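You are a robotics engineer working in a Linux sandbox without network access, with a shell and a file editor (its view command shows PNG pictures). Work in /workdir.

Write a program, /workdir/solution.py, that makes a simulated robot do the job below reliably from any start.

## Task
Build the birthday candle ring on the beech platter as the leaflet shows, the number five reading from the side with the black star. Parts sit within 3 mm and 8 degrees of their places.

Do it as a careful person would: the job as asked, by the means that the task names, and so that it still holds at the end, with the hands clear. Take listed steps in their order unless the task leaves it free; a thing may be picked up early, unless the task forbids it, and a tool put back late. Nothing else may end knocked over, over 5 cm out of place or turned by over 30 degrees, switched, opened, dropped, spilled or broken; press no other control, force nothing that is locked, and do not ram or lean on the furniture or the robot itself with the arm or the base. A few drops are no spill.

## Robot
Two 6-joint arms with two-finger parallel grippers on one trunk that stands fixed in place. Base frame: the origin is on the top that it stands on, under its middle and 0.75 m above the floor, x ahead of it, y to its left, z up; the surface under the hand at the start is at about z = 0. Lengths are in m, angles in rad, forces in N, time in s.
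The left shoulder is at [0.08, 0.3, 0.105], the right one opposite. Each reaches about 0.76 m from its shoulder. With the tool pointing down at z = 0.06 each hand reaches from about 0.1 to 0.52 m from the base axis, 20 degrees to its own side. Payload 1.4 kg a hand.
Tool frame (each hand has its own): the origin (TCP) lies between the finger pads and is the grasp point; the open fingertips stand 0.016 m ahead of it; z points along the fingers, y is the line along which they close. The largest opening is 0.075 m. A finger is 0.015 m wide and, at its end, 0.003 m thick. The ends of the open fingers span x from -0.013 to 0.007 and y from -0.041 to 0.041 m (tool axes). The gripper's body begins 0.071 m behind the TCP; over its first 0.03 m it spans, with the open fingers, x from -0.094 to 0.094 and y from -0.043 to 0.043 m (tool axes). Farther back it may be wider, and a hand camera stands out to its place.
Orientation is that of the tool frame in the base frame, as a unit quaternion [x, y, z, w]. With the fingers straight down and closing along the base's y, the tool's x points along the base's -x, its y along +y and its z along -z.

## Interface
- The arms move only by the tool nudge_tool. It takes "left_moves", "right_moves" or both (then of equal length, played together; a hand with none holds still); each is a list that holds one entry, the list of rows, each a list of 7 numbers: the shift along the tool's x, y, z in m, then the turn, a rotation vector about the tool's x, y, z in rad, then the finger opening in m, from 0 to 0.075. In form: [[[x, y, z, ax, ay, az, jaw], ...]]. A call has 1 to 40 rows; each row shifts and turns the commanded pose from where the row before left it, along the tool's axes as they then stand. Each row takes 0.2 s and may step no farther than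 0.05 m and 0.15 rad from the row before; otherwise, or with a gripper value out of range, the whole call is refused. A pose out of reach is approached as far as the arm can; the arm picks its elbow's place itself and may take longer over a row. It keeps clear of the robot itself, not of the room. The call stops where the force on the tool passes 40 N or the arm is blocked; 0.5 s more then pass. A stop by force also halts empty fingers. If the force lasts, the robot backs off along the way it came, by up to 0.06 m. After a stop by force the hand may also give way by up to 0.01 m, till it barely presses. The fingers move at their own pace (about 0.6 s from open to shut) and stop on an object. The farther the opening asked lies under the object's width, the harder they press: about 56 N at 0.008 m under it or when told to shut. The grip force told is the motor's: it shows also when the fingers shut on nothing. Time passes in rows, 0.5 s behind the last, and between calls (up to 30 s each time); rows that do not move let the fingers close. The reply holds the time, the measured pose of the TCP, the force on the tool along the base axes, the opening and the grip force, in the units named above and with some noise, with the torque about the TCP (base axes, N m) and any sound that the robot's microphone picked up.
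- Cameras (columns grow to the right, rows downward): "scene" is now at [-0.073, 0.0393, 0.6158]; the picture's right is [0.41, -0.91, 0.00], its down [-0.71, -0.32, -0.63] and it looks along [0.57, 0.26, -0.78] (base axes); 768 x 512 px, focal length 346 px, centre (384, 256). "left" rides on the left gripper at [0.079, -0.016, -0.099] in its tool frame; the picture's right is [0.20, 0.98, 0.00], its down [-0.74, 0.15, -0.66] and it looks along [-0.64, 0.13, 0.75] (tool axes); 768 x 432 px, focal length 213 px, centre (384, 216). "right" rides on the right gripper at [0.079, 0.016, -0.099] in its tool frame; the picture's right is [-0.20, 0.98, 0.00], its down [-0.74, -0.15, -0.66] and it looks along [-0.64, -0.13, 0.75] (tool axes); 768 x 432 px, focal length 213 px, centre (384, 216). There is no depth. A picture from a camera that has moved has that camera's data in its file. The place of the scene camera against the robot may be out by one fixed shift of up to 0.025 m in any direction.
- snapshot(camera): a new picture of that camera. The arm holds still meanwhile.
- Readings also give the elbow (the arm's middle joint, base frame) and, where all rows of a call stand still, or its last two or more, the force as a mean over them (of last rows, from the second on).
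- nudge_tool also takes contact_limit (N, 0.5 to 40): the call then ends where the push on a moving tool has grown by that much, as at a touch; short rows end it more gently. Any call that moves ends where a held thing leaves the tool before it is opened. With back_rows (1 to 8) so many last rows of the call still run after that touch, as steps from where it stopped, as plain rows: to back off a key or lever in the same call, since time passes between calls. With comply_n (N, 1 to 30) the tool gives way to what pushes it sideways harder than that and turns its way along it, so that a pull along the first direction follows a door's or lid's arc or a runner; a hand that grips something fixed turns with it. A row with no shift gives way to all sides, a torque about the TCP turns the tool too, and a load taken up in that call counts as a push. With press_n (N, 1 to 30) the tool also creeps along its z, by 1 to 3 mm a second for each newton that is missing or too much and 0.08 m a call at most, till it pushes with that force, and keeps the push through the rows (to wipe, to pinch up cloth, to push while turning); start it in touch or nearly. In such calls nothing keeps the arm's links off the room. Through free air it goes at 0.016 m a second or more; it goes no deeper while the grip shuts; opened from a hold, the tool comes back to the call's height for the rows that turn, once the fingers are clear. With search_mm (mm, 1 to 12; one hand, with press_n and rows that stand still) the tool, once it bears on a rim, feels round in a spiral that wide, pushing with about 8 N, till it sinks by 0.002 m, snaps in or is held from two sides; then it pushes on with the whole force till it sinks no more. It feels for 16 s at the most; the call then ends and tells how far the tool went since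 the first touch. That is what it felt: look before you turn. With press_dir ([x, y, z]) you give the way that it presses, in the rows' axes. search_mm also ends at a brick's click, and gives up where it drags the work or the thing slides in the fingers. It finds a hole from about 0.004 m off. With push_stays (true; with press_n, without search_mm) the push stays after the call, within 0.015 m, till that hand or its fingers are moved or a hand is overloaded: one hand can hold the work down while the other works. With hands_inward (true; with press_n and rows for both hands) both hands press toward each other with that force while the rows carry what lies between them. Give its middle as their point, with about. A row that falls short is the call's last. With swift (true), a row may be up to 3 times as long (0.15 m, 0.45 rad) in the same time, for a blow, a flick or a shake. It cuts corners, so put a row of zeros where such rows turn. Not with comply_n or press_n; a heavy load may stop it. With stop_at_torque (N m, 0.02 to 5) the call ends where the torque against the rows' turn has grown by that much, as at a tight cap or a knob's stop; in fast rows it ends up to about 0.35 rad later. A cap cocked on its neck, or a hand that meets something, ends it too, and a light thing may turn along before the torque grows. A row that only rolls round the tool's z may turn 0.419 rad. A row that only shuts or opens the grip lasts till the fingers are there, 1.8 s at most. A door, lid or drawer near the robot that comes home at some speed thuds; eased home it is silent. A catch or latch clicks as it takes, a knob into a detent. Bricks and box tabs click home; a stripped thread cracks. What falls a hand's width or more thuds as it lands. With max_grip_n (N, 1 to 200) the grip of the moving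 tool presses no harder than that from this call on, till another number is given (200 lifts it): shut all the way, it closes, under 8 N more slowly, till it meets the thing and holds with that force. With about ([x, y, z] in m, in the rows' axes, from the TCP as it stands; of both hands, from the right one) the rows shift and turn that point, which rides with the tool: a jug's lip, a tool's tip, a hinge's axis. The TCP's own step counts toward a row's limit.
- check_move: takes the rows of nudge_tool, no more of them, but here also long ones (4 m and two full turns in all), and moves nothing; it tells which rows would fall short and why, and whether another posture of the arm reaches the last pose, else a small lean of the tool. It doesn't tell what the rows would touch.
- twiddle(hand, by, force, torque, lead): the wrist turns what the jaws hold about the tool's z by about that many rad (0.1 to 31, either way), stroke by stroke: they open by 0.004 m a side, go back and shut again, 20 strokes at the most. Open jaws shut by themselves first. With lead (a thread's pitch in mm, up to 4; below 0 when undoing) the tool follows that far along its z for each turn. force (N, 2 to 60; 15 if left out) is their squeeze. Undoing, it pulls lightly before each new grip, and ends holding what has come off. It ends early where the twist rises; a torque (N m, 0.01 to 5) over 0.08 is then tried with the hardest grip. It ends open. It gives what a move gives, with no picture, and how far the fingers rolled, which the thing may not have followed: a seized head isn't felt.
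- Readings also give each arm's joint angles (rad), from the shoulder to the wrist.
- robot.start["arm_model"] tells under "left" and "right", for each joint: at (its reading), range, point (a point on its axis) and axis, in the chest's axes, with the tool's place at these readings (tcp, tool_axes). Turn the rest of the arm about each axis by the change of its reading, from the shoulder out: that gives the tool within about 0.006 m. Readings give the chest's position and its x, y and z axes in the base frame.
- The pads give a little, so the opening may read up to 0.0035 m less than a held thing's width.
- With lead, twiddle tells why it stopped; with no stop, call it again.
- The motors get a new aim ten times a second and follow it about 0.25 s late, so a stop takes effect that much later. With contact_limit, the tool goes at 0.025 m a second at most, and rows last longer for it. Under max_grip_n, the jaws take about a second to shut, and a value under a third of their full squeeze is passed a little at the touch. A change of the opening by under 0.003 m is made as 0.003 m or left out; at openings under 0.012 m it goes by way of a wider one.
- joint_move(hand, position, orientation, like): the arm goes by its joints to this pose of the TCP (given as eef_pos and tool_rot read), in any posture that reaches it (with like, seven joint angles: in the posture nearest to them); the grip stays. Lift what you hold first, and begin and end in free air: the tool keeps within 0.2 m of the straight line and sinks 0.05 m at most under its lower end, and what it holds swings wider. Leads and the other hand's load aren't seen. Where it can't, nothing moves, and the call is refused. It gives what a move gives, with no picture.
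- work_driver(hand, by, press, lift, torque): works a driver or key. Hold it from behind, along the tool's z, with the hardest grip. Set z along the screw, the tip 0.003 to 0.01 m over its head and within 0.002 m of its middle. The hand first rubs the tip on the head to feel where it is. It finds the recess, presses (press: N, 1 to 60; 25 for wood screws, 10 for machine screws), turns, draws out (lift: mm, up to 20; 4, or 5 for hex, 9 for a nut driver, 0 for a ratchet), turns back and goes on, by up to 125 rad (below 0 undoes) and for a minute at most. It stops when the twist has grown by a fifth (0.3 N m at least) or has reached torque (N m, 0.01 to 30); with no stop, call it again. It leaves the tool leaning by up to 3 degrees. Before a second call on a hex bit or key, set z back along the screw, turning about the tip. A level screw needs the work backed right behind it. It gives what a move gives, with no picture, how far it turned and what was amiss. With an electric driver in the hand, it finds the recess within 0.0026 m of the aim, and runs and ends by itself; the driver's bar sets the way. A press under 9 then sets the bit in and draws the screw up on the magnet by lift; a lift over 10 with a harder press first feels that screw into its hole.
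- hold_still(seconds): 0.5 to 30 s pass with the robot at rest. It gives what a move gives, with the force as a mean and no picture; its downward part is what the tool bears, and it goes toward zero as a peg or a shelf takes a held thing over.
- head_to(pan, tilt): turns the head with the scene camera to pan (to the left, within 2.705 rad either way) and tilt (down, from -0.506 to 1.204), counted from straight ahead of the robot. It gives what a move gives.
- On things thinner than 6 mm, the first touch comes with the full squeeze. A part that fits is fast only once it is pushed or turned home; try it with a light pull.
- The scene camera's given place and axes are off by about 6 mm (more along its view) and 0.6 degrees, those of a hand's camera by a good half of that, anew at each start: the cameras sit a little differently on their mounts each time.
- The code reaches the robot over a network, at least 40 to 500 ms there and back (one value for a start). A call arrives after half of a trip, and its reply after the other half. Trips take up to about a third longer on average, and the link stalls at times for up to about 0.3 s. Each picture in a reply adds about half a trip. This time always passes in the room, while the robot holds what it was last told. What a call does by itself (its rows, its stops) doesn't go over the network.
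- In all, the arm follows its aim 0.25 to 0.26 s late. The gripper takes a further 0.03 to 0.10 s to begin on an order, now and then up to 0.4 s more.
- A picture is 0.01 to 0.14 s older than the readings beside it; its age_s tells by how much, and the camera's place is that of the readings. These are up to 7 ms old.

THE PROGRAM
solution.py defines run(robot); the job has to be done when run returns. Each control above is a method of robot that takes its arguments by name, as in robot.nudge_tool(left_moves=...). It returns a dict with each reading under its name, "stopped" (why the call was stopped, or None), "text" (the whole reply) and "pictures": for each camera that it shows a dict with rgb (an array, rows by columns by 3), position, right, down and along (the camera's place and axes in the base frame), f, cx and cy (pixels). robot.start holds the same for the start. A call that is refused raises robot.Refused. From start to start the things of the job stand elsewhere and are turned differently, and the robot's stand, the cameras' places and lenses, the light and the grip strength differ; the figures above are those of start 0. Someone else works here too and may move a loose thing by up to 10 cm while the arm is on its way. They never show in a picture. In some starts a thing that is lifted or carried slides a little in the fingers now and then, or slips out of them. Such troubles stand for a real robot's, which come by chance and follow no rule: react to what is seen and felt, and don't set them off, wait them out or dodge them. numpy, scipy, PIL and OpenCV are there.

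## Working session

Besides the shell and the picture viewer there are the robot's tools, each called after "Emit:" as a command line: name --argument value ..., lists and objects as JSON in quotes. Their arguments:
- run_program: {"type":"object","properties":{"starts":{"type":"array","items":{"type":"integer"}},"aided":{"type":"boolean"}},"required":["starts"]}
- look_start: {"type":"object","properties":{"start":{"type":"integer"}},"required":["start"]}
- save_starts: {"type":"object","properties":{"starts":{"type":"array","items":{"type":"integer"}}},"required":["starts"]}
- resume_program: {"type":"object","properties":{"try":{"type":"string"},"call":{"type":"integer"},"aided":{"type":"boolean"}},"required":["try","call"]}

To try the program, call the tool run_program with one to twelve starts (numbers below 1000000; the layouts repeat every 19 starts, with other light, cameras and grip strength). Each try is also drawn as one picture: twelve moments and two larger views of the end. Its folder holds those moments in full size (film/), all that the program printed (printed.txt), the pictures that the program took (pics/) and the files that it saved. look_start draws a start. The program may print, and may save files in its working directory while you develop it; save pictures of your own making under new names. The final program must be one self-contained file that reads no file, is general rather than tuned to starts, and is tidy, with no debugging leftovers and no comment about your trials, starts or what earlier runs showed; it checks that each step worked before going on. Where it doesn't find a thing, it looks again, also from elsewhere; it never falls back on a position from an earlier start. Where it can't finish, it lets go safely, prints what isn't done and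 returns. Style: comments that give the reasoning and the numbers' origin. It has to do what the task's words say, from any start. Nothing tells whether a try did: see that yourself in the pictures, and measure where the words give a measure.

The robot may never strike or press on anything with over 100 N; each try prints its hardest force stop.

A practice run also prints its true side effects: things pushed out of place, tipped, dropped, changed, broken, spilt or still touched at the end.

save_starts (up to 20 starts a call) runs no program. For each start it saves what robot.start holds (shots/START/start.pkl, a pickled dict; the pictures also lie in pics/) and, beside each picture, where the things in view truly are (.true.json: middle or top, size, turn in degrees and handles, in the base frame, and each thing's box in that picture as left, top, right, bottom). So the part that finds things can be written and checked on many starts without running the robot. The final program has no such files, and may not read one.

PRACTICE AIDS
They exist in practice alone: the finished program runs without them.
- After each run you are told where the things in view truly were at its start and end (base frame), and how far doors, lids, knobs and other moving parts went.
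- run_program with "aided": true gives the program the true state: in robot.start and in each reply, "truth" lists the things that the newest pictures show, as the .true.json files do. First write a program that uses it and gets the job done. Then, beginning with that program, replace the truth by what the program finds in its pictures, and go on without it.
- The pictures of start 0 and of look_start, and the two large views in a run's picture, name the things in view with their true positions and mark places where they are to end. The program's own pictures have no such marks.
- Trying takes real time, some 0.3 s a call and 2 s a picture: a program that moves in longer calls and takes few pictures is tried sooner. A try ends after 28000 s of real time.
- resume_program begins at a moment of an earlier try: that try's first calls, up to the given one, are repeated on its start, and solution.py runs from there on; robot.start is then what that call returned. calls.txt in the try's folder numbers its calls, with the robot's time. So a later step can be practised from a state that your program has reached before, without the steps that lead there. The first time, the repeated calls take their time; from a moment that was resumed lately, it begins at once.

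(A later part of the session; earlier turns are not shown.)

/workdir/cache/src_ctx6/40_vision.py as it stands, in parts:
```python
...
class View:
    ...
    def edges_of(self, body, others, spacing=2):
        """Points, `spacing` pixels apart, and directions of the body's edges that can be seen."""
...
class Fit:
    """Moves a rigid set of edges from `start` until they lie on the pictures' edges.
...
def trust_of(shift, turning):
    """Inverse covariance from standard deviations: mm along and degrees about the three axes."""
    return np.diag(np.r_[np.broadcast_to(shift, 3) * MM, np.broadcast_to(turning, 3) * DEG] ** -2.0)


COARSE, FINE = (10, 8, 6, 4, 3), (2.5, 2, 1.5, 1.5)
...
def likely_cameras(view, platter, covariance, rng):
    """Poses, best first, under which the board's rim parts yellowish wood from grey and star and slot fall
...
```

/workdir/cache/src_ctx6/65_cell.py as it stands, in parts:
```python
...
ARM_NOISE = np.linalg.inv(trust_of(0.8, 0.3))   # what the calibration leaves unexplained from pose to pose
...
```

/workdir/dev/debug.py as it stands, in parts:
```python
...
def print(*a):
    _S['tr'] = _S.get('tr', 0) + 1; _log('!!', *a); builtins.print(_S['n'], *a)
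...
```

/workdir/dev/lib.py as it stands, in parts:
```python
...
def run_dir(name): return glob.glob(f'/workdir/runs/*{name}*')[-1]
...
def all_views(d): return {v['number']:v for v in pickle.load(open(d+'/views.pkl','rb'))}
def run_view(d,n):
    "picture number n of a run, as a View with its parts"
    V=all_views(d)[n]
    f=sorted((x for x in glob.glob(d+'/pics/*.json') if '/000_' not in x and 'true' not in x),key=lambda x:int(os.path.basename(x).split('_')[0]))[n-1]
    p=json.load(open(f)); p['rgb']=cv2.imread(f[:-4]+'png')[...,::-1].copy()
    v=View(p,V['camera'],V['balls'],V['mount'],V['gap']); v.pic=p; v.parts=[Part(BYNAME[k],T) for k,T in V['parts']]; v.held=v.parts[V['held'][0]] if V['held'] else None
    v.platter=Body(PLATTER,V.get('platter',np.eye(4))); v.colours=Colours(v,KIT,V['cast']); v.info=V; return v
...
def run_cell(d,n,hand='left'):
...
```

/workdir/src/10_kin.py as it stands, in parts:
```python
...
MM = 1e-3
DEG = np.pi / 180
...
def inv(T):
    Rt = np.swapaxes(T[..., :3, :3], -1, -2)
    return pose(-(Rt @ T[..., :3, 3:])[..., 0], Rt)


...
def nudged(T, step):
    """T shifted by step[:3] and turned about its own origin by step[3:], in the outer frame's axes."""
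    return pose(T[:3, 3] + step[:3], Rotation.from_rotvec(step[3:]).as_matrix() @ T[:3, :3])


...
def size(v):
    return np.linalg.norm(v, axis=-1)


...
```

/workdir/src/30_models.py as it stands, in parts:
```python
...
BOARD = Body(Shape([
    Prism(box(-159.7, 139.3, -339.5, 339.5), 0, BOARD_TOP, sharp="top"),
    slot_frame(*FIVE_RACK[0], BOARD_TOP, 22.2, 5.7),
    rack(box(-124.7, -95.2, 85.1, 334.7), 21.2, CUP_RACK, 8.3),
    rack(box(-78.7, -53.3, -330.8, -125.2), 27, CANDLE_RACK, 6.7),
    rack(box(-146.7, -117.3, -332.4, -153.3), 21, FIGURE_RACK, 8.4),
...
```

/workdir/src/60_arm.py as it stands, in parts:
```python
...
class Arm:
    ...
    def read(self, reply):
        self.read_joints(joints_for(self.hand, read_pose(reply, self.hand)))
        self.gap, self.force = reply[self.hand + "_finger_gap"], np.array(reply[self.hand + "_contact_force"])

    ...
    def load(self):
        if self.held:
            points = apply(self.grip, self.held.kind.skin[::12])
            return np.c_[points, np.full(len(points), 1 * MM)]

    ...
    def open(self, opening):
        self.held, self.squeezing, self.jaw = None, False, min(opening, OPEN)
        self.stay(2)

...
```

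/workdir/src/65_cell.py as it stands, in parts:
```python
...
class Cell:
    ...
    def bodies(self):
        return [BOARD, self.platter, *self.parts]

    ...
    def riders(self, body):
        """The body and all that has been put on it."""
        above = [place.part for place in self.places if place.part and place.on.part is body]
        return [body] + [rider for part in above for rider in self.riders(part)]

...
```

```bash
cd /workdir && cat src/10_kin.py src/20_shapes.py; cat dev/z1.py dev/z3.py dev/t10.py dev/np1.py dev/np2.py dev/all8.sh dev/build.sh dev/summ.py
```

```text
from contextlib import suppress
from itertools import islice

import cv2
import numpy as np
from scipy.spatial import ConvexHull
from scipy.spatial.transform import Rotation

MM = 1e-3
DEG = np.pi / 180
UP = np.array([0.0, 0.0, 1.0])
HANDS = ("left", "right")


# ======================================================================================
# Poses: 4x4 matrices, alone or in stacks
# ======================================================================================

def pose(position=(0, 0, 0), rotation=np.eye(3)):
    position, rotation = np.asarray(position, float), np.asarray(rotation, float)
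    T = np.zeros(np.broadcast_shapes(position.shape[:-1], rotation.shape[:-2]) + (4, 4))
    T[..., :3, :3], T[..., :3, 3], T[..., 3, 3] = rotation, position, 1
    return T


def turn(axis, angle):
    """Rotation matrices about coordinate axis 0, 1 or 2."""
    angle = np.asarray(angle, float)
    i, j = (axis + 1) % 3, (axis + 2) % 3
    R = np.zeros(angle.shape + (3, 3))
    R[..., axis, axis] = 1
    R[..., i, i] = R[..., j, j] = np.cos(angle)
    R[..., j, i] = np.sin(angle)
    R[..., i, j] = -np.sin(angle)
    return R


def level(x=0.0, y=0.0, z=0.0, yaw=0.0):
    return pose((x, y, z), turn(2, yaw))


def inv(T):
    Rt = np.swapaxes(T[..., :3, :3], -1, -2)
    return pose(-(Rt @ T[..., :3, 3:])[..., 0], Rt)


def apply(T, points):
    return points @ np.swapaxes(T[..., :3, :3], -1, -2) + (T[:3, 3] if T.ndim == 2 else T[..., None, :3, 3])


def rotvec(R):
    return Rotation.from_matrix(R).as_rotvec()


def tilt_of(T):
    """The angle between a pose's z axis and the vertical."""
    return np.arccos(np.clip(T[..., 2, 2], -1, 1))


def nudged(T, step):
    """T shifted by step[:3] and turned about its own origin by step[3:], in the outer frame's axes."""
    return pose(T[:3, 3] + step[:3], Rotation.from_rotvec(step[3:]).as_matrix() @ T[:3, :3])


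def step_to(A, B):
    """The step for which nudged(A, step) is B."""
    return np.r_[B[:3, 3] - A[:3, 3], rotvec(B[:3, :3] @ A[:3, :3].T)]


def shifted(T, shift):
    return pose(T[..., :3, 3] + shift, T[..., :3, :3])


def yaw_of(T):
    return np.arctan2(T[..., 1, 0], T[..., 0, 0])


def wrap(angle):
    return (angle + np.pi) % (2 * np.pi) - np.pi


def unit(v):
    return v / np.maximum(np.linalg.norm(v, axis=-1, keepdims=True), 1e-12)


def size(v):
    return np.linalg.norm(v, axis=-1)


# ======================================================================================
# The arm's kinematics. All figures are read off robot.start["arm_model"]. The six joints
# are counted so that both arms share one set of formulas: swing, shoulder, elbow, wrist
# pitch, wrist lean (0 = in the arm's plane) and roll.
# ======================================================================================

ARM_BASE = {"left": np.array([0.06, 0.3, 0.105]), "right": np.array([0.06, -0.3, 0.105])}
SHOULDER_OUT, UPPER_ARM, FOREARM, FOREARM_BEND, WRIST = 0.02, 0.264, 0.25224, -0.2402, 0.074
TOOL_FROM_WRIST = np.array([0.044, 0.0, 0.1663])
FINGERS_DOWN = np.diag([-1.0, 1.0, -1.0])
JOINT_MIN = np.array([-2.58, -1.535, 0.035, -1.535, -1.535, -2.059])
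JOINT_MAX = np.array([2.58, 2.059, 3.054, 1.535, 1.535, 2.059])


def tool_axes(yaw, pitch=0.0, lean=0.0):
    """Fingers down with the camera looking along yaw; pitch tips the fingers that way, lean to the side."""
    return turn(2, yaw) @ turn(1, -np.asarray(pitch)) @ turn(0, lean) @ FINGERS_DOWN


def arm_frames(hand, q):
    """Frames of the six links, each with its origin on its joint's axis, then the tool's frame."""
    q = np.moveaxis(np.asarray(q), -1, 0)
    swing = pose(ARM_BASE[hand], turn(2, q[0]))
    upper = swing @ pose((SHOULDER_OUT, 0, 0), turn(1, q[1]))
    fore = upper @ pose((0, 0, UPPER_ARM), turn(1, q[2] + FOREARM_BEND))
    pitch = fore @ pose((0, 0, FOREARM), turn(1, q[3] - FOREARM_BEND - np.pi))
    lean = pitch @ pose((0, 0, -WRIST), turn(0, q[4]))
    roll = lean @ pose((0, 0, 0), turn(2, q[5]))
    return swing, upper, fore, pitch, lean, roll, roll @ pose(FINGERS_DOWN @ TOOL_FROM_WRIST, FINGERS_DOWN)


def tool_pose(hand, q):
    return arm_frames(hand, q)[-1]


def joint_room(q):
    """How far (rad) joint angles stay inside their limits; < 0: out of reach. A nearly straight elbow can't
    follow small moves: its room is the reach left until it is bent by only 0.2 rad, in forearm lengths."""
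    bend = np.maximum(q[..., 2] + FOREARM_BEND, 0)
    return np.minimum(np.minimum(q - JOINT_MIN, JOINT_MAX - q).min(-1), (bend ** 2 - 0.2 ** 2) / 4)


def joints_for(hand, T):
    """Elbow-up joint angles for tool poses; with a straight elbow where they are too far away."""
    R = T[..., :3, :3] @ FINGERS_DOWN
    centre = T[..., :3, 3] - T[..., :3, :3] @ TOOL_FROM_WRIST - ARM_BASE[hand]
    swing = np.arctan2(centre[..., 1], centre[..., 0])
    R = turn(2, -swing) @ R
    lean = -np.arcsin(np.clip(R[..., 1, 2], -1, 1))
    pitch = np.arctan2(R[..., 0, 2], R[..., 2, 2])
    roll = np.arctan2(R[..., 1, 0], R[..., 1, 1])
    out = np.hypot(centre[..., 0], centre[..., 1]) - SHOULDER_OUT + WRIST * np.sin(pitch)
    high = centre[..., 2] + WRIST * np.cos(pitch)
    cos_bend = (out ** 2 + high ** 2 - UPPER_ARM ** 2 - FOREARM ** 2) / (2 * UPPER_ARM * FOREARM)
    bend = np.arccos(np.clip(cos_bend, -1, 1))
    shoulder = np.arctan2(out, high) - np.arctan2(FOREARM * np.sin(bend), UPPER_ARM + FOREARM * np.cos(bend))
    elbow = bend - FOREARM_BEND
    return np.stack([swing, shoulder, elbow, pitch + np.pi - shoulder - elbow, lean, roll], -1)


def read_pose(reply, hand):
    return pose(reply[hand + "_eef_pos"], Rotation.from_quat(reply[hand + "_tool_rot"]).as_matrix())


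def rows_along(poses, jaws):
    """The rows of nudge_tool that lead from each pose to the next."""
    rows = []
    for A, B, jaw in zip(poses, poses[1:], np.broadcast_to(jaws, len(poses) - 1)):
        D = inv(A) @ B
        rows.append([float(v) for v in (*D[:3, 3], *rotvec(D[:3, :3]), jaw)])
    return rows


def straight(A, B, max_shift=0.03, max_turn=0.12):
    """Poses on the straight way from A to B, both included."""
    step = step_to(A, B)
    count = int(max(1, np.ceil(size(step[:3]) / max_shift), np.ceil(size(step[3:]) / max_turn)))
    return [nudged(A, step * k / count) for k in range(count + 1)]


# ======================================================================================
# Shapes. Every solid is a union of prisms (flat outlines pulled along their z). One
# distance map per outline serves for hiding edges, for silhouettes and for clearances.
# ======================================================================================

def circle(radius, x=0.0, y=0.0, start=0.0, end=360.0):
    count = int(max(40, 1.2 * radius) * abs(end - start) / 360) + 1
    a = np.radians(np.linspace(start, end, count, endpoint=abs(end - start) < 360))
    return np.c_[x + radius * np.cos(a), y + radius * np.sin(a)]


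def box(x0, x1, y0, y1):
    return np.array([[x0, y0], [x1, y0], [x1, y1], [x0, y1]], float)


def along_loop(loop, spacing):
    """Evenly spaced points round a closed outline, and the number of the side that each lies on."""
    sides = np.roll(loop, -1, 0) - loop
    ends = np.cumsum(size(sides))
    run = np.arange(spacing / 2, ends[-1], spacing)
    k = np.searchsorted(ends, run)
    return loop[k] + sides[k] + unit(sides[k]) * (run - ends[k])[:, None], k


class Prism:
    """Outline, holes and heights are given in mm. sharp: which edges show in pictures.
    rounded: how far from bottom and top the edges show, where these are rounded off."""

    MARGIN = 0.02

    def __init__(self, outline, z0, z1, paint="wood", holes=(), frame=np.eye(4), sharp="top sides bottom", rounded=(0, 0)):
        self.loops = [self._wound(np.array(outline) * MM, 1)] + [self._wound(np.array(h) * MM, -1) for h in holes]
        self.low = np.r_[self.loops[0].min(0), z0 * MM]
        self.high = np.r_[self.loops[0].max(0), z1 * MM]
        self.paint, self.frame, self.to_local, self.sharp = paint, frame, inv(frame), sharp
        self.rims = (z0 + rounded[0]) * MM, (z1 - rounded[1]) * MM
        self.box = np.sort(apply(frame, np.array([self.low, self.high])), 0)
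        self.cell = 0.25 * MM if (self.high - self.low).max() < 0.25 else 0.5 * MM
        self.corner = self.low[:2] - self.MARGIN
        inside = np.zeros(np.ceil((self.high[:2] + self.MARGIN - self.corner) / self.cell).astype(int)[::-1], np.uint8)
        cv2.fillPoly(inside, [np.round((p - self.corner) / self.cell * 16).astype(np.int32) for p in self.loops], 1, shift=4)
        away, deep = (cv2.distanceTransform(m, cv2.DIST_L2, 5) for m in (1 - inside, inside))
        self.map = (away - deep + inside) * np.float32(self.cell)

    @staticmethod
    def _wound(loop, sense):
        following = np.roll(loop, -1, 0)
        area = (loop[:, 0] * following[:, 1] - loop[:, 1] * following[:, 0]).sum()
        return loop if area * sense > 0 else loop[::-1]

    def outline_distance(self, p):
        cells = (p[..., :2] - self.corner) / self.cell
        clipped = np.clip(cells, 0, np.array(self.map.shape[::-1]) - 1)
        index = (clipped + 0.5).astype(int)
        return self.map[index[..., 1], index[..., 0]] + np.abs(cells - clipped).max(-1) * self.cell

    def distance(self, points):
        p = apply(self.to_local, points)
        a, b = self.outline_distance(p), np.maximum(self.low[2] - p[..., 2], p[..., 2] - self.high[2])
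        return np.where((a > 0) & (b > 0), np.hypot(a, b), np.maximum(a, b))

    def blocks(self, eye, points, skin):
        """Which of the lines from the eye to the points run deeper than skin through the prism."""
        eye, ways = apply(self.to_local, eye), apply(self.to_local, points)
        ways -= eye
        ways[np.abs(ways) < 1e-9] = 1e-9
        low, high = np.r_[self.low[:2], self.rims[0]] + skin, np.r_[self.high[:2], self.rims[1]] - skin
        t0, t1 = (low - eye) / ways, (high - eye) / ways
        enter, leave = np.maximum(np.minimum(t0, t1).max(1), 0), np.minimum(np.maximum(t0, t1).min(1), 1)
        hit = (enter < leave) & (high[2] > low[2])
        if hit.any():
            t = enter[hit, None] + (leave - enter)[hit, None] * np.linspace(0, 1, 14)
            hit[hit] = self.outline_distance(eye + t[..., None] * ways[hit, None]).min(1) < -skin
        return hit

    def skin(self, spacing):
        """Points all over the surface."""
        rims = [along_loop(loop, spacing)[0] for loop in self.loops] + [self.loops[0][::len(self.loops[0]) // 16 + 1]]
        grid = np.mgrid[self.low[0]:self.high[0]:spacing, self.low[1]:self.high[1]:spacing].reshape(2, -1).T
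        heights = np.linspace(self.low[2], self.high[2], int((self.high[2] - self.low[2]) / spacing) + 2)
        layers = [(np.vstack(rims), heights), (grid[self.outline_distance(grid) < 0], heights[[0, -1]])]
        return apply(self.frame, np.vstack([np.c_[flat, np.full(len(flat), z)] for flat, zs in layers for z in zs]))

    def edges(self, spacing):
        """Rows of: point, direction, the normals of the two faces that meet there, 1 if they meet at a corner."""
        rows = []

        def add(points, direction, first, second, corner):
            columns = np.broadcast_arrays(points, direction, first, second)
            rows.append(np.c_[np.hstack(columns), np.full(len(points), corner)])

        z0, z1 = self.rims
        for loop in self.loops:
            along = unit(np.c_[np.roll(loop, -1, 0) - loop, np.zeros(len(loop))])
            outward = np.cross(along, UP)
            flat, k = along_loop(loop, spacing)
            points = np.c_[flat, np.zeros(len(k))]
            if "top" in self.sharp:
                add(points + z1 * UP, along[k], UP, outward[k], 1)
            if "bottom" in self.sharp:
                add(points + z0 * UP, along[k], -UP, outward[k], 1)
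            heights = np.arange(z0 + spacing / 2, z1, spacing)[:, None]
            for k, bend in enumerate(np.cross(np.roll(along, 1, 0), along)[:, 2]):
                if "sides" in self.sharp and bend > 0 and len(heights):
                    add(np.r_[loop[k], 0] + heights * UP, UP, outward[k - 1], outward[k], bend > 0.65)
        rows = np.vstack(rows) if rows else np.zeros((0, 13))
        rows[:, :12] = (rows[:, :12].reshape(-1, 3) @ self.frame[:3, :3].T).reshape(-1, 12)
        rows[:, :3] += self.frame[:3, 3]
        return rows


class Cone(Prism):
    """A candle's tip. Its edges are the cone's; as a solid it counts as a thin core."""

    def __init__(self, radius, z0, z1, paint):
        super().__init__(circle(radius / 4), z0, z1, paint)
        self.foot = np.insert(circle(radius), 2, z0, axis=1) * MM

    def edges(self, spacing):
        ways = self.high * UP - self.foot
        normals = unit(np.cross(ways, np.roll(ways, -1, 0)))
        return np.vstack([np.c_[self.foot + t * ways, unit(ways), np.roll(normals, 1, 0), normals, 0 * ways[:, 0]]
                          for t in np.linspace(0.1, 0.65, 6)])


class Shape:
    def __init__(self, prisms, spacing=1 * MM):
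        self.prisms = prisms
        rows = []
        for prism in prisms:
            edges = prism.edges(spacing)
            probe = edges[:, :3] + 0.3 * MM * (edges[:, 6:9] + edges[:, 9:12])
            for other in prisms:  # an edge inside a neighbour, or flush with it, doesn't show
                if other is not prism:
                    keep = other.distance(probe) > 0.38 * MM
                    edges, probe = edges[keep], probe[keep]
            rows.append(edges)
        rows = np.vstack(rows)
        self.points, self.directions, self.first, self.second = (rows[:, k:k + 3] for k in (0, 3, 6, 9))
        self.corner = rows[:, 12] > 0
        self.low, self.high = np.min([p.box[0] for p in prisms], 0), np.max([p.box[1] for p in prisms], 0)
        self.middle, self.radius = (self.low + self.high) / 2, size(self.high - self.low) / 2

    def distance(self, points, far=1.0):
        """Distances from the surface (negative inside); those over `far` are not worked out."""
        distances = np.full(len(points), far)
        for prism in self.prisms:
            near = ((points > prism.box[0] - far) & (points < prism.box[1] + far)).all(1)
            distances[near] = np.minimum(distances[near], prism.distance(points[near]))
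        return distances

    def blocks(self, eye, points, skin=0.35 * MM):
        ways = unit(points - eye)
        near = np.flatnonzero(size(np.cross(self.middle - eye, ways)) < self.radius + abs(skin))
        hidden = np.zeros(len(points), bool)
        for prism in self.prisms:
            if len(near):
                hit = prism.blocks(eye, points[near], skin)
                hidden[near[hit]] = True
                near = near[~hit]
        return hidden


class Hull:
    """A convex solid through the given corners (mm)."""

    def __init__(self, corners):
        self.planes = np.unique(ConvexHull(np.array(corners) * MM).equations.round(6), axis=0)

    def blocks(self, eye, points, margin):
        outside = self.planes[:, :3] @ eye + self.planes[:, 3] - margin
        rates = (points - eye) @ self.planes[:, :3].T
        crossing = -outside / np.where(np.abs(rates) < 1e-9, 1e-9, rates)
        enter, leave = np.where(rates < 0, crossing, 0).max(1), np.where(rates >= 0, crossing, 1).min(1)
        return enter < np.minimum(leave, 1)


class Body:
    """A shape that stands somewhere."""

    def __init__(self, shape, T):
        self.shape, self.pose = shape, T

    @property
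    def middle(self):
        return apply(self.pose, self.shape.middle)

    def distance(self, points, far=1.0):
        return self.shape.distance(apply(inv(self.pose), points), far)

    def blocks(self, eye, points):
        to_local = inv(self.pose)
        return self.shape.blocks(apply(to_local, eye), apply(to_local, points))
exec(open('/workdir/dev/lib.py').read())
d=run_dir('014_start76')
for n in (15,16,17,19,24,31,33):
    v=run_view(d,n); cam=v.camera; parts=[p for p in v.parts]
    P=Body(PLATTER,np.eye(4)); B=[BOARD,P,*parts]
    E=[np.vstack(c) for c in zip(*(v.edges_of(b,B,3) for b in B[:2]))]
    f=Fit([(v,*E)],cam,cam,trust_of(2,.7),COARSE[2:]+FINE); v.camera=cam@inv(f.pose)@cam
    s=step_to(cam,v.camera); print(n,'kit only %.2f'%f.support,f.count,s[:3]*1e3,s[3:]/DEG,end=' ')
    g=Fit([(v,*v.edges_of(P,B))],P.pose,P.pose,trust_of((1,1,.02),(.02,.02,.5)),(3,)+FINE); print('platter %.2f'%g.support,g.pose[:2,3]*1e3,end=' ')
    y=[p for p in parts if p.kind is YELLOW][0]; T=y.pose; g=refit(y,[v],B,(6,4,3)); print('yellow %.2f'%g.support,g.count,step_to(T,y.pose)[:3]*1e3,step_to(T,y.pose)[3:]/DEG)
exec(open('/workdir/dev/lib.py').read())
for st in map(int,sys.argv[1:]):
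    vs,things,K=load_views(st); vs=[v for v in vs if v.located]
    for v in vs: v.colours=Colours(v,KIT,np.zeros(2))
    t=time.time(); b=find_dish(vs); t=time.time()-t
    if b is None: print(st,None); continue
    S=Shape([Prism(circle(225),57,62,sharp='top')],spacing=3*MM); f=fit_part(Body(S,b.pose),vs,[BOARD],trust_of((30,30,1),(.01,.01,.01)),(8,6,4,3)+FINE)
    print(st,b.pose[:2,3]*1e3,(f.pose-b.pose)[:3,3]*1e3,'%.2f %.1f'%(f.support,t)); pickle.dump(b.pose,open(f'cache/dish_{st}.pkl','wb'))
# offline planning of the whole job
exec(open('/workdir/dev/lib.py').read())
def offline_cell(st):
    vs,things,K=load_views(st); cell=Cell(Replay(st)); cell.base=inv(K); cell.floor=0; byname={k.name:k for k in KN.values()}
    for a in cell.arms: a.calibration=Calibration(a.hand,cell.base)
    cell.parts=[Part(byname[n],T) for n,T in pickle.load(open(f'cache/parts_{st}.pkl','rb'))]
    if st==26: cell.parts.append(Part(CUP,level(-.179,.331)))
    cell.dish=Body(DISH,pickle.load(open(f'cache/dish_{st}.pkl','rb'))); cell.leaflet=Body(LEAFLET,pickle.load(open(f'cache/leaf_{st}.pkl','rb'))); cell.working=min(cell.arms,key=lambda a:size(apply(cell.base,ARM_BASE[a.hand]))); return cell
if __name__=='__main__':
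  for st in map(int,sys.argv[1:]):
    cell=offline_cell(st); t=time.time(); o=[]
    for place in cell.places:
        for k in range(3):
            C=[p for p in cell.parts if p.kind is place.kind and not p.place]
            P=[(plan_move(cell,p,place,cell.obstacles(p),False),p) for p in C]; P=[x for x in P if x[0] and x[0].cost<7]
            if not P: P=[x for x in [(plan_move(cell,p,place,cell.obstacles(p)),p) for p in C] if x[0]]
            if not P: o.append(place.kind.name[:3]+':NONE'); p=C[0]; p.pose=place.pose; break
            pl,p=min(P,key=lambda x:x[0].cost); cell.working=pl.arm; pl.arm.pictures=9; p.pose=pl.place.pose
            o.append('%s%s%.1f%s'%(place.kind.name[:3],pl.arm.hand[0].upper(),pl.cost,'' if pl.place is place else '>'+pl.place.name))
            if pl.place is place: break
        p.place=place; place.part=p
    print(st,' '.join(o),round(time.time()-t),flush=True)
exec(open('/workdir/dev/lib.py').read())
for st,n,name in ((87,86,'blue quarter'),(82,167,'cup'),(79,209,'cup'),(83,86,'cup')):
    cell=run_cell(run_dir(f'014_start{st}'),n)
    place=next(p for p in cell.places if not p.part)
    for p in cell.parts:
        if p.kind is place.kind and not p.place:
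            t=time.time(); H=Holds(p.kind); B=cell.obstacles(p)
            tk=[hold_costs(a,H,p.pose,B,H.costs<np.inf)[0] for a in cell.arms]; t1=time.time()-t
            pl=plan_move(cell,p,place,B)
            print(st,place.name,p.middle*1e3,'base',apply(inv(cell.base),p.middle)*1e3,'tilt %.0f'%(tilt_of(p.pose)/DEG),'take',[((c<np.inf).sum(),round(c.min(),1)) for c in tk],pl and (pl.arm.hand,round(pl.cost,1),pl.place.name),'%.1f %.1f'%(t1,time.time()-t))
exec(open('/workdir/dev/lib.py').read())
def why(cell,p):
    H=Holds(p.kind); B=cell.obstacles(p); kind=p.kind; T=p.pose
    for arm in cell.arms:
        tools=((T@kind.spins)@H.tools[:,None]).reshape(-1,4,4); W=np.repeat(H.widths,kind.turns); tilts=np.pi-tilt_of(tools); k=np.flatnonzero(tilts<80*DEG)
        out=way_out(tools[k],kind,T); q=np.array([arm.joints(shifted(tools[k],s*out)) for s in (0,.5,1)]); room=arm.calibration.room(q).min(0)
        good=room>0; print(arm.hand,len(k),'reach',good.sum(),(room>JOINT_SPARE).sum(),'best room %.3f'%room.max())
        if good.any():
            qq=q[0][good]; w=W[k][good][0]+PLAY
            for b in B+[None]:
                g=arm.clearance(qq,w,[b] if b else [],other=PARKED[arm.other.hand])
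                if b is None or (g<0).mean()>(g0 if False else 0): print('   ',getattr(getattr(b,'kind',0),'name',b and np.round(b.middle*1e3)),(g>0).sum(),end=';')
            print()
if __name__=='__main__':
  for st,n in ((87,86),):
    cell=run_cell(run_dir(f'014_start{st}'),n)
    place=next(p for p in cell.places if not p.part)
    for p in cell.parts:
        if p.kind is place.kind and not p.place: why(cell,p); print((inv(cell.base)@p.pose)[:3,3], yaw_of(inv(cell.base)@p.pose)/DEG, cell.base[:2,3], yaw_of(cell.base)/DEG)
export OMP_NUM_THREADS=1 OPENBLAS_NUM_THREADS=1
python3 dev/$1.py $(seq 19 28) > /tmp/a.txt 2>&1 & python3 dev/$1.py $(seq 29 37) > /tmp/b.txt 2>&1; wait; cat /tmp/a.txt /tmp/b.txt
cd /workdir; if [ "$1" = clean ]; then cat src/*.py > solution.py; else cat src/*.py dev/debug.py > solution.py; fi; python3 -c "import ast;ast.parse(open('solution.py').read())"; python3 -m pyflakes solution.py 2>/dev/null; wc -l solution.py
import sys,re,glob
for name in sys.argv[1:]:
  for d in sorted(glob.glob(f'/workdir/runs/*{name}*')):
    o=[]; 
    for l in open(d+'/log.txt'):
        if l.startswith('PUT'): o.append([l.split()[1][:4]+':',''])
        elif l.startswith('SEARCH'): o.append(['S',''])
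        elif l.startswith('LOSE'): o.append(['L-'+l.split()[1][:4],''])
        elif l.startswith('Traceback'): o.append(['CRASH',''])
        elif l.startswith('!!'): o.append(['[!'+l.split(':')[-1].strip()[-34:]+']',''])
        elif 'press_n' in l and o: o[-1][1]+='s' if 'search' in l else {'6':'.','14':'-','27':'+'}.get(re.search(r"press_n': (\d+)",l).group(1),'?')
    print(d.split('/')[-1],' '.join(a+b for a,b in o))
```

```bash
cd /workdir; ls runs; grep -n "look c" runs/014_start76/log.txt | head -50
```

```text
002_start1
003_start7
004_start7
005_start2
005_start9
006_start7
007_start12
007_start2
008_start19
008_start20
009_start21
009_start22
009_start23
009_start24
009_start25
009_start26
009_start27
009_start28
009_start29
010_start30
010_start31
010_start32
010_start33
010_start34
010_start35
010_start36
010_start37
011_start40
012_start42
012_start47
012_start50
013_start57
013_start58
013_start59
013_start60
013_start64
013_start68
014_start76
014_start78
014_start79
014_start82
014_start83
014_start87
015_start76
016_start78
017_start78
6:  look c5 p2 sup0.69 n1470 blur1.26 trim [0. 0. 0.] [0. 0. 0.] cpu0.6 
8:  look c7 p3 sup0.57 n858 blur1.24 trim [0. 0. 0.] [0. 0. 0.] cpu1.3 
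10:  look c9 p4 sup0.76 n1364 blur1.23 trim [0. 0. 0.] [0. 0. 0.] cpu0.2 
12:  look c11 p5 sup0.69 n939 blur1.25 trim [-0.2 -0.3 -0.5] [-0.   0.1 -0. ] cpu0.1 
14:  look c13 p6 sup0.51 n876 blur1.29 trim [1.2 0.7 1. ] [-0.1 -0.4  0.2] cpu0.2 
16:  look c15 p7 sup0.74 n1441 blur1.21 trim [ 1.3 -0.7  0.2] [ 0.  -0.3 -0.2] cpu0.2 
18:  look c17 p8 sup0.72 n1407 blur1.24 trim [-0.1 -1.2 -0.1] [-0.1 -0.1 -0.1] cpu0.1 
20:  look c19 p9 sup0.64 n697 blur1.29 trim [ 0.5 -0.3  1.1] [-0.  -0.1 -0.1] cpu0.1 
21:  look c20 p10 sup0.73 n978 blur1.03 head cpu0.2 
23:  look c22 p11 sup0.77 n2179 blur1.22 trim [-0.6 -1.1  0.5] [-0.  -0.3 -0.1] cpu0.4 
25:  look c24 p12 sup0.68 n1845 blur1.26 trim [ 0.3 -1.2  0.4] [-0.1 -0.1  0. ] cpu0.4 
27:  look c26 p13 sup0.68 n1921 blur1.27 trim [-0.  -1.  -0.3] [-0.2  0.1  0. ] cpu0.3 
28:  look c27 p14 sup0.78 n1584 blur1.02 head cpu0.2 
51:  look c30 p15 sup0.69 n1746 blur1.22 trim [-1.2 -1.2  0.4] [-0.  -0.1 -0.3] cpu0.4 
57:  look c35 p16 sup0.68 n1452 blur1.22 trim [ 0.7 -0.3  1. ] [ 0.  -0.2 -0. ] cpu0.3 
62:  look c38 p17 sup0.47 n1317 blur1.25 trim [0.2 1.9 1.1] [-0.1 -0.2  0.5] cpu0.3 
73:  look c47 p18 sup0.54 n1230 blur1.26 trim [0.6 1.7 1.4] [-0.  -0.2  0.4] cpu0.2 
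79:  look c51 p19 sup0.54 n1214 blur1.26 trim [0.6 1.9 1.3] [-0.  -0.2  0.4] cpu0.3 
84:  look c53 p20 sup0.53 n1223 blur1.25 trim [0.7 1.7 1.5] [-0.1 -0.3  0.4] cpu0.2 
91:  look c57 p21 sup0.53 n1225 blur1.25 trim [0.6 1.6 0.8] [-0.1 -0.2  0.4] cpu0.3 
96:  look c59 p22 sup0.53 n1234 blur1.25 trim [0.7 1.5 1. ] [-0.1 -0.2  0.4] cpu0.3 
109:  look c69 p23 sup0.53 n1222 blur1.26 trim [0.3 1.2 0.2] [-0.1 -0.   0.3] cpu0.3 
114:  look c71 p24 sup0.53 n1219 blur1.26 trim [0.7 0.6 1.1] [-0.1 -0.1  0.2] cpu0.2 
123:  look c77 p25 sup0.54 n1230 blur1.26 trim [0.2 0.5 0.4] [-0.1 -0.   0.2] cpu0.2 
132:  look c84 p26 sup0.53 n1199 blur1.26 trim [-0.3  1.3  0.7] [0.1 0.1 0.3] cpu0.3 
141:  look c91 p27 sup0.41 n1197 blur1.27 trim [0.5 0.8 1.2] [-0.3 -1.2 -0.4] cpu1.7 
146:  look c93 p28 sup0.44 n1198 blur1.25 trim [ 0.3 -0.1  1.8] [-0.1 -0.9 -0.1] cpu1.9 
158:  look c102 p29 sup0.48 n1254 blur1.25 trim [0.3 0.4 0.3] [-0.1 -0.1  0.1] cpu0.3 
167:  look c109 p30 sup0.59 n1209 blur1.25 trim [ 0.2  0.5 -0.4] [-0.1 -0.   0.2] cpu0.3 
172:  look c112 p31 sup0.60 n1204 blur1.25 trim [ 0.3  0.7 -0.4] [-0.1 -0.1  0.2] cpu0.3 
183:  look c118 p32 sup0.59 n1587 blur1.25 trim [ 0.4  0.8 -0.3] [-0.  -0.1  0.2] cpu0.3 
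188:  look c120 p33 sup0.61 n1205 blur1.22 trim [ 0.9 -0.5 -2. ] [-0.5  0.3  0.4] cpu0.2 
193:  look c124 p34 sup0.78 n817 blur1.21 trim [ 0.9 -2.3 -1.4] [-0.3  0.2 -0.1] cpu0.2 
198:  look c127 p35 sup0.57 n1689 blur1.18 trim [-1.1 -0.6  0.1] [-0.3  0.1 -0.4] cpu0.3 
206:  look c133 p36 sup0.59 n1671 blur1.18 trim [ 0.6 -1.3 -0.2] [-0.3  0.2 -0. ] cpu0.4 
215:  look c140 p37 sup0.70 n1681 blur1.18 trim [ 0.7 -1.  -0.2] [-0.1  0.1 -0.1] cpu0.3 
219:  look c142 p38 sup0.70 n1699 blur1.18 trim [ 0.7 -1.  -0.3] [-0.1  0.1 -0.1] cpu0.3 
230:  look c148 p39 sup0.69 n2064 blur1.18 trim [ 0.6 -0.6 -0.9] [-0.1  0.2 -0. ] cpu0.3 
236:  look c150 p40 sup0.52 n1355 blur1.21 trim [-1.7 -1.  -0.3] [ 0.  -0.1 -0.2] cpu0.2 
243:  look c154 p41 sup0.73 n676 blur1.26 trim [-0.9 -1.   0. ] [ 0.   0.1 -0.4] cpu0.3 
245:  look c156 p42 sup0.80 n1691 blur1.25 trim [ 0.4 -0.9 -0.4] [-0.2  0.1  0.1] cpu0.4 
247:  look c158 p43 sup0.78 n1839 blur1.24 trim [-0.3 -0.3 -0.3] [ 0.   0.  -0.1] cpu0.3 
248:  look c159 p44 sup0.83 n1245 blur1.03 head cpu0.2 
253:  look c161 p45 sup0.66 n1512 blur1.22 trim [-0.4 -1.6 -0.4] [ 0.3  0.  -0.3] cpu0.3 
260:  look c167 p46 sup0.62 n1151 blur1.21 trim [ 0.6 -1.2  0.2] [ 0.2  0.  -0.2] cpu0.2 
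265:  look c170 p47 sup0.81 n1453 blur1.20 trim [ 0.9 -1.1 -0.4] [-0.2  0.  -0.1] cpu0.3 
275:  look c178 p48 sup0.81 n1388 blur1.21 trim [ 0.9 -1.1 -0.5] [-0.1  0.1 -0.1] cpu0.2 
286:  look c184 p49 sup0.78 n1727 blur1.21 trim [ 0.7 -0.9 -0.7] [-0.1  0.  -0.1] cpu0.3 
291:  look c186 p50 sup0.79 n1074 blur1.21 trim [ 0.3 -0.2 -0.6] [-0.1  0.1  0.3] cpu0.2 
296:  look c190 p51 sup0.78 n772 blur1.22 trim [ 0.6 -1.4 -1.1] [-0.1  0.2  0.1] cpu0.2 
```

```bash
cd /workdir && cat > dev/z1.py <<'E'
exec(open('/workdir/dev/lib.py').read())
def loc(view,bodies,marks,cov,good,first=COARSE[2:]+FINE[1:3]):
    guess, trust, rng = view.camera, np.linalg.inv(cov), np.random.default_rng(0)
    def fitted(camera, reaches, spacing):
        view.camera = camera
        edges = [np.vstack(column) for column in zip(*(view.edges_of(body, bodies, spacing) for body in marks))]
        fit = Fit([(view, *edges)], camera, camera @ inv(guess) @ camera, trust, reaches)
        fit.pose, view.camera = camera @ inv(fit.pose) @ camera, guess
        return fit
    best = fitted(guess, first, 5); n=0
    for _ in range(3):
        if best.support < good:
            n+=1
            starts = likely_cameras(view, bodies[1], cov, rng)[:40:10]
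            best = max(best, *[fitted(s, first, 5) for s in starts], key=lambda fit: fit.support)
    best = fitted(best.pose, FINE, 3); best.n=n
    return best
rng=np.random.default_rng(1)
rows=[]
for st in map(int,sys.argv[1:]):
  d=run_dir(f'014_start{st}')
  for n in sorted(all_views(d))[14::4]:
    V=all_views(d)[n]
    if V['mount'] is None: continue
    v=run_view(d,n); cam=v.camera; cell=run_cell(d,n)
    B=cell.bodies(); held=[a.held for a in cell.arms]
    fixed=[BOARD]+[b for b in cell.riders(cell.platter) if b not in held]; allb=[b for b in B if b not in held]
    tip=lambda C:(C@inv(v.mount))[:3,3]
    cov=4*ARM_NOISE; out=[]
    G=[nudged(cam@inv(v.mount),rng.normal(size=6)*np.r_[[.9*MM]*3,[.25*DEG]*3])@v.mount for _ in range(2)]
    for marks,first in ((allb,COARSE[2:]+FINE[1:3]),(fixed,COARSE[2:]+FINE[1:3]),(fixed,(4,3,2.5,2,1.5))):
        F=[]
        for g in G:
            v.camera=g; F.append(loc(v,B,marks,cov,.45,first))
        v.camera=F[0].pose; E=[np.vstack(c) for c in zip(*(v.edges_of(b,B,3) for b in fixed))]
        s=Fit([(v,*E)],cam,cam,trust_of(.001,.001),(1.5,)).support
        out+=[s,F[0].count,size(tip(F[0].pose)-tip(F[1].pose))*1e3,size(tip(F[0].pose)-tip(cam))*1e3]
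    rows.append([st,n]+out)
pickle.dump(np.array(rows),open(f'/tmp/loc{sys.argv[1]}.pkl','wb'))
E
export OMP_NUM_THREADS=1 OPENBLAS_NUM_THREADS=1; time (python3 dev/z1.py 76 79 83 & python3 dev/z1.py 78 82 87; wait)
python3 - <<'E'
import pickle,numpy as np
np.set_printoptions(precision=2,suppress=True,linewidth=170)
R=np.vstack([pickle.load(open(f'/tmp/loc{s}.pkl','rb')) for s in (76,78)]); print(len(R))
for k in range(3):
    X=R[:,2+4*k:6+4*k]; print(k,'sup',np.percentile(X[:,0],[1,5,25,50]),'count',np.percentile(X[:,1],[0,5,25,50]),'repeat',np.percentile(X[:,2],[50,75,90,95,99]),'vs run',np.percentile(X[:,3],[50,75,90,95,99]))
bad=(R[:,[4,8,12]].max(1)>1)|(np.ptp(R[:,[2,6,10]],axis=1)>.05); print(R[bad])
E
```

```text
171
0 sup [0.49 0.57 0.66 0.75] count [ 233.   601.5 1062.  1516. ] repeat [0.01 0.02 0.04 0.09 0.4 ] vs run [0.03 0.05 0.1  0.24 1.12]
1 sup [0.53 0.58 0.66 0.75] count [  94.   366.5  764.  1343. ] repeat [0.01 0.03 0.08 0.15 0.93] vs run [0.07 0.15 0.38 0.68 2.32]
2 sup [0.51 0.56 0.66 0.75] count [  94.   367.5  765.5 1344. ] repeat [0.01 0.04 0.13 0.99 2.38] vs run [0.08 0.17 0.47 1.27 2.4 ]
[[  76.     20.      0.47 1214.      0.01    0.03    0.58  676.      0.03    2.47    0.51  690.      2.45    0.37]
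 [  76.     24.      0.47 1219.      0.02    0.02    0.61  675.      0.02    2.47    0.61  675.      2.35    2.46]
 [  76.     76.      0.76  825.      0.03    0.      0.82  365.      0.11    0.56    0.82  365.      0.12    0.58]
 [  79.    112.      0.53  916.      0.43    0.42    0.62  780.      1.63    1.53    0.62  776.      1.6     1.53]
 [  79.    124.      0.58 1482.      0.      0.1     0.58 1482.      0.      0.1     0.52 1511.      2.47    2.37]
 [  79.    128.      0.58 1490.      0.      0.06    0.58 1490.      0.      0.06    0.52 1514.      0.14    2.73]
 [  79.    164.      0.6  1709.      0.02    0.03    0.6  1709.      0.02    0.03    0.6  1708.      2.21    0.03]
 [  79.    168.      0.61 1689.      0.      0.02    0.61 1689.      0.      0.02    0.47 1718.      2.22    2.22]
 [  78.     24.      0.84  607.      0.05    0.05    0.85  317.      0.09    0.27    0.68  309.      1.76    1.68]
 [  78.    104.      0.72 1059.      0.09    0.43    0.72 1059.      0.09    0.43    0.72 1059.      1.31    0.44]
 [  82.     88.      0.96  233.      0.39    0.94    0.98   94.      1.22    1.72    0.98   94.      1.22    1.72]]
real	1m39.964s
user	3m15.786s
sys	0m1.010s
```

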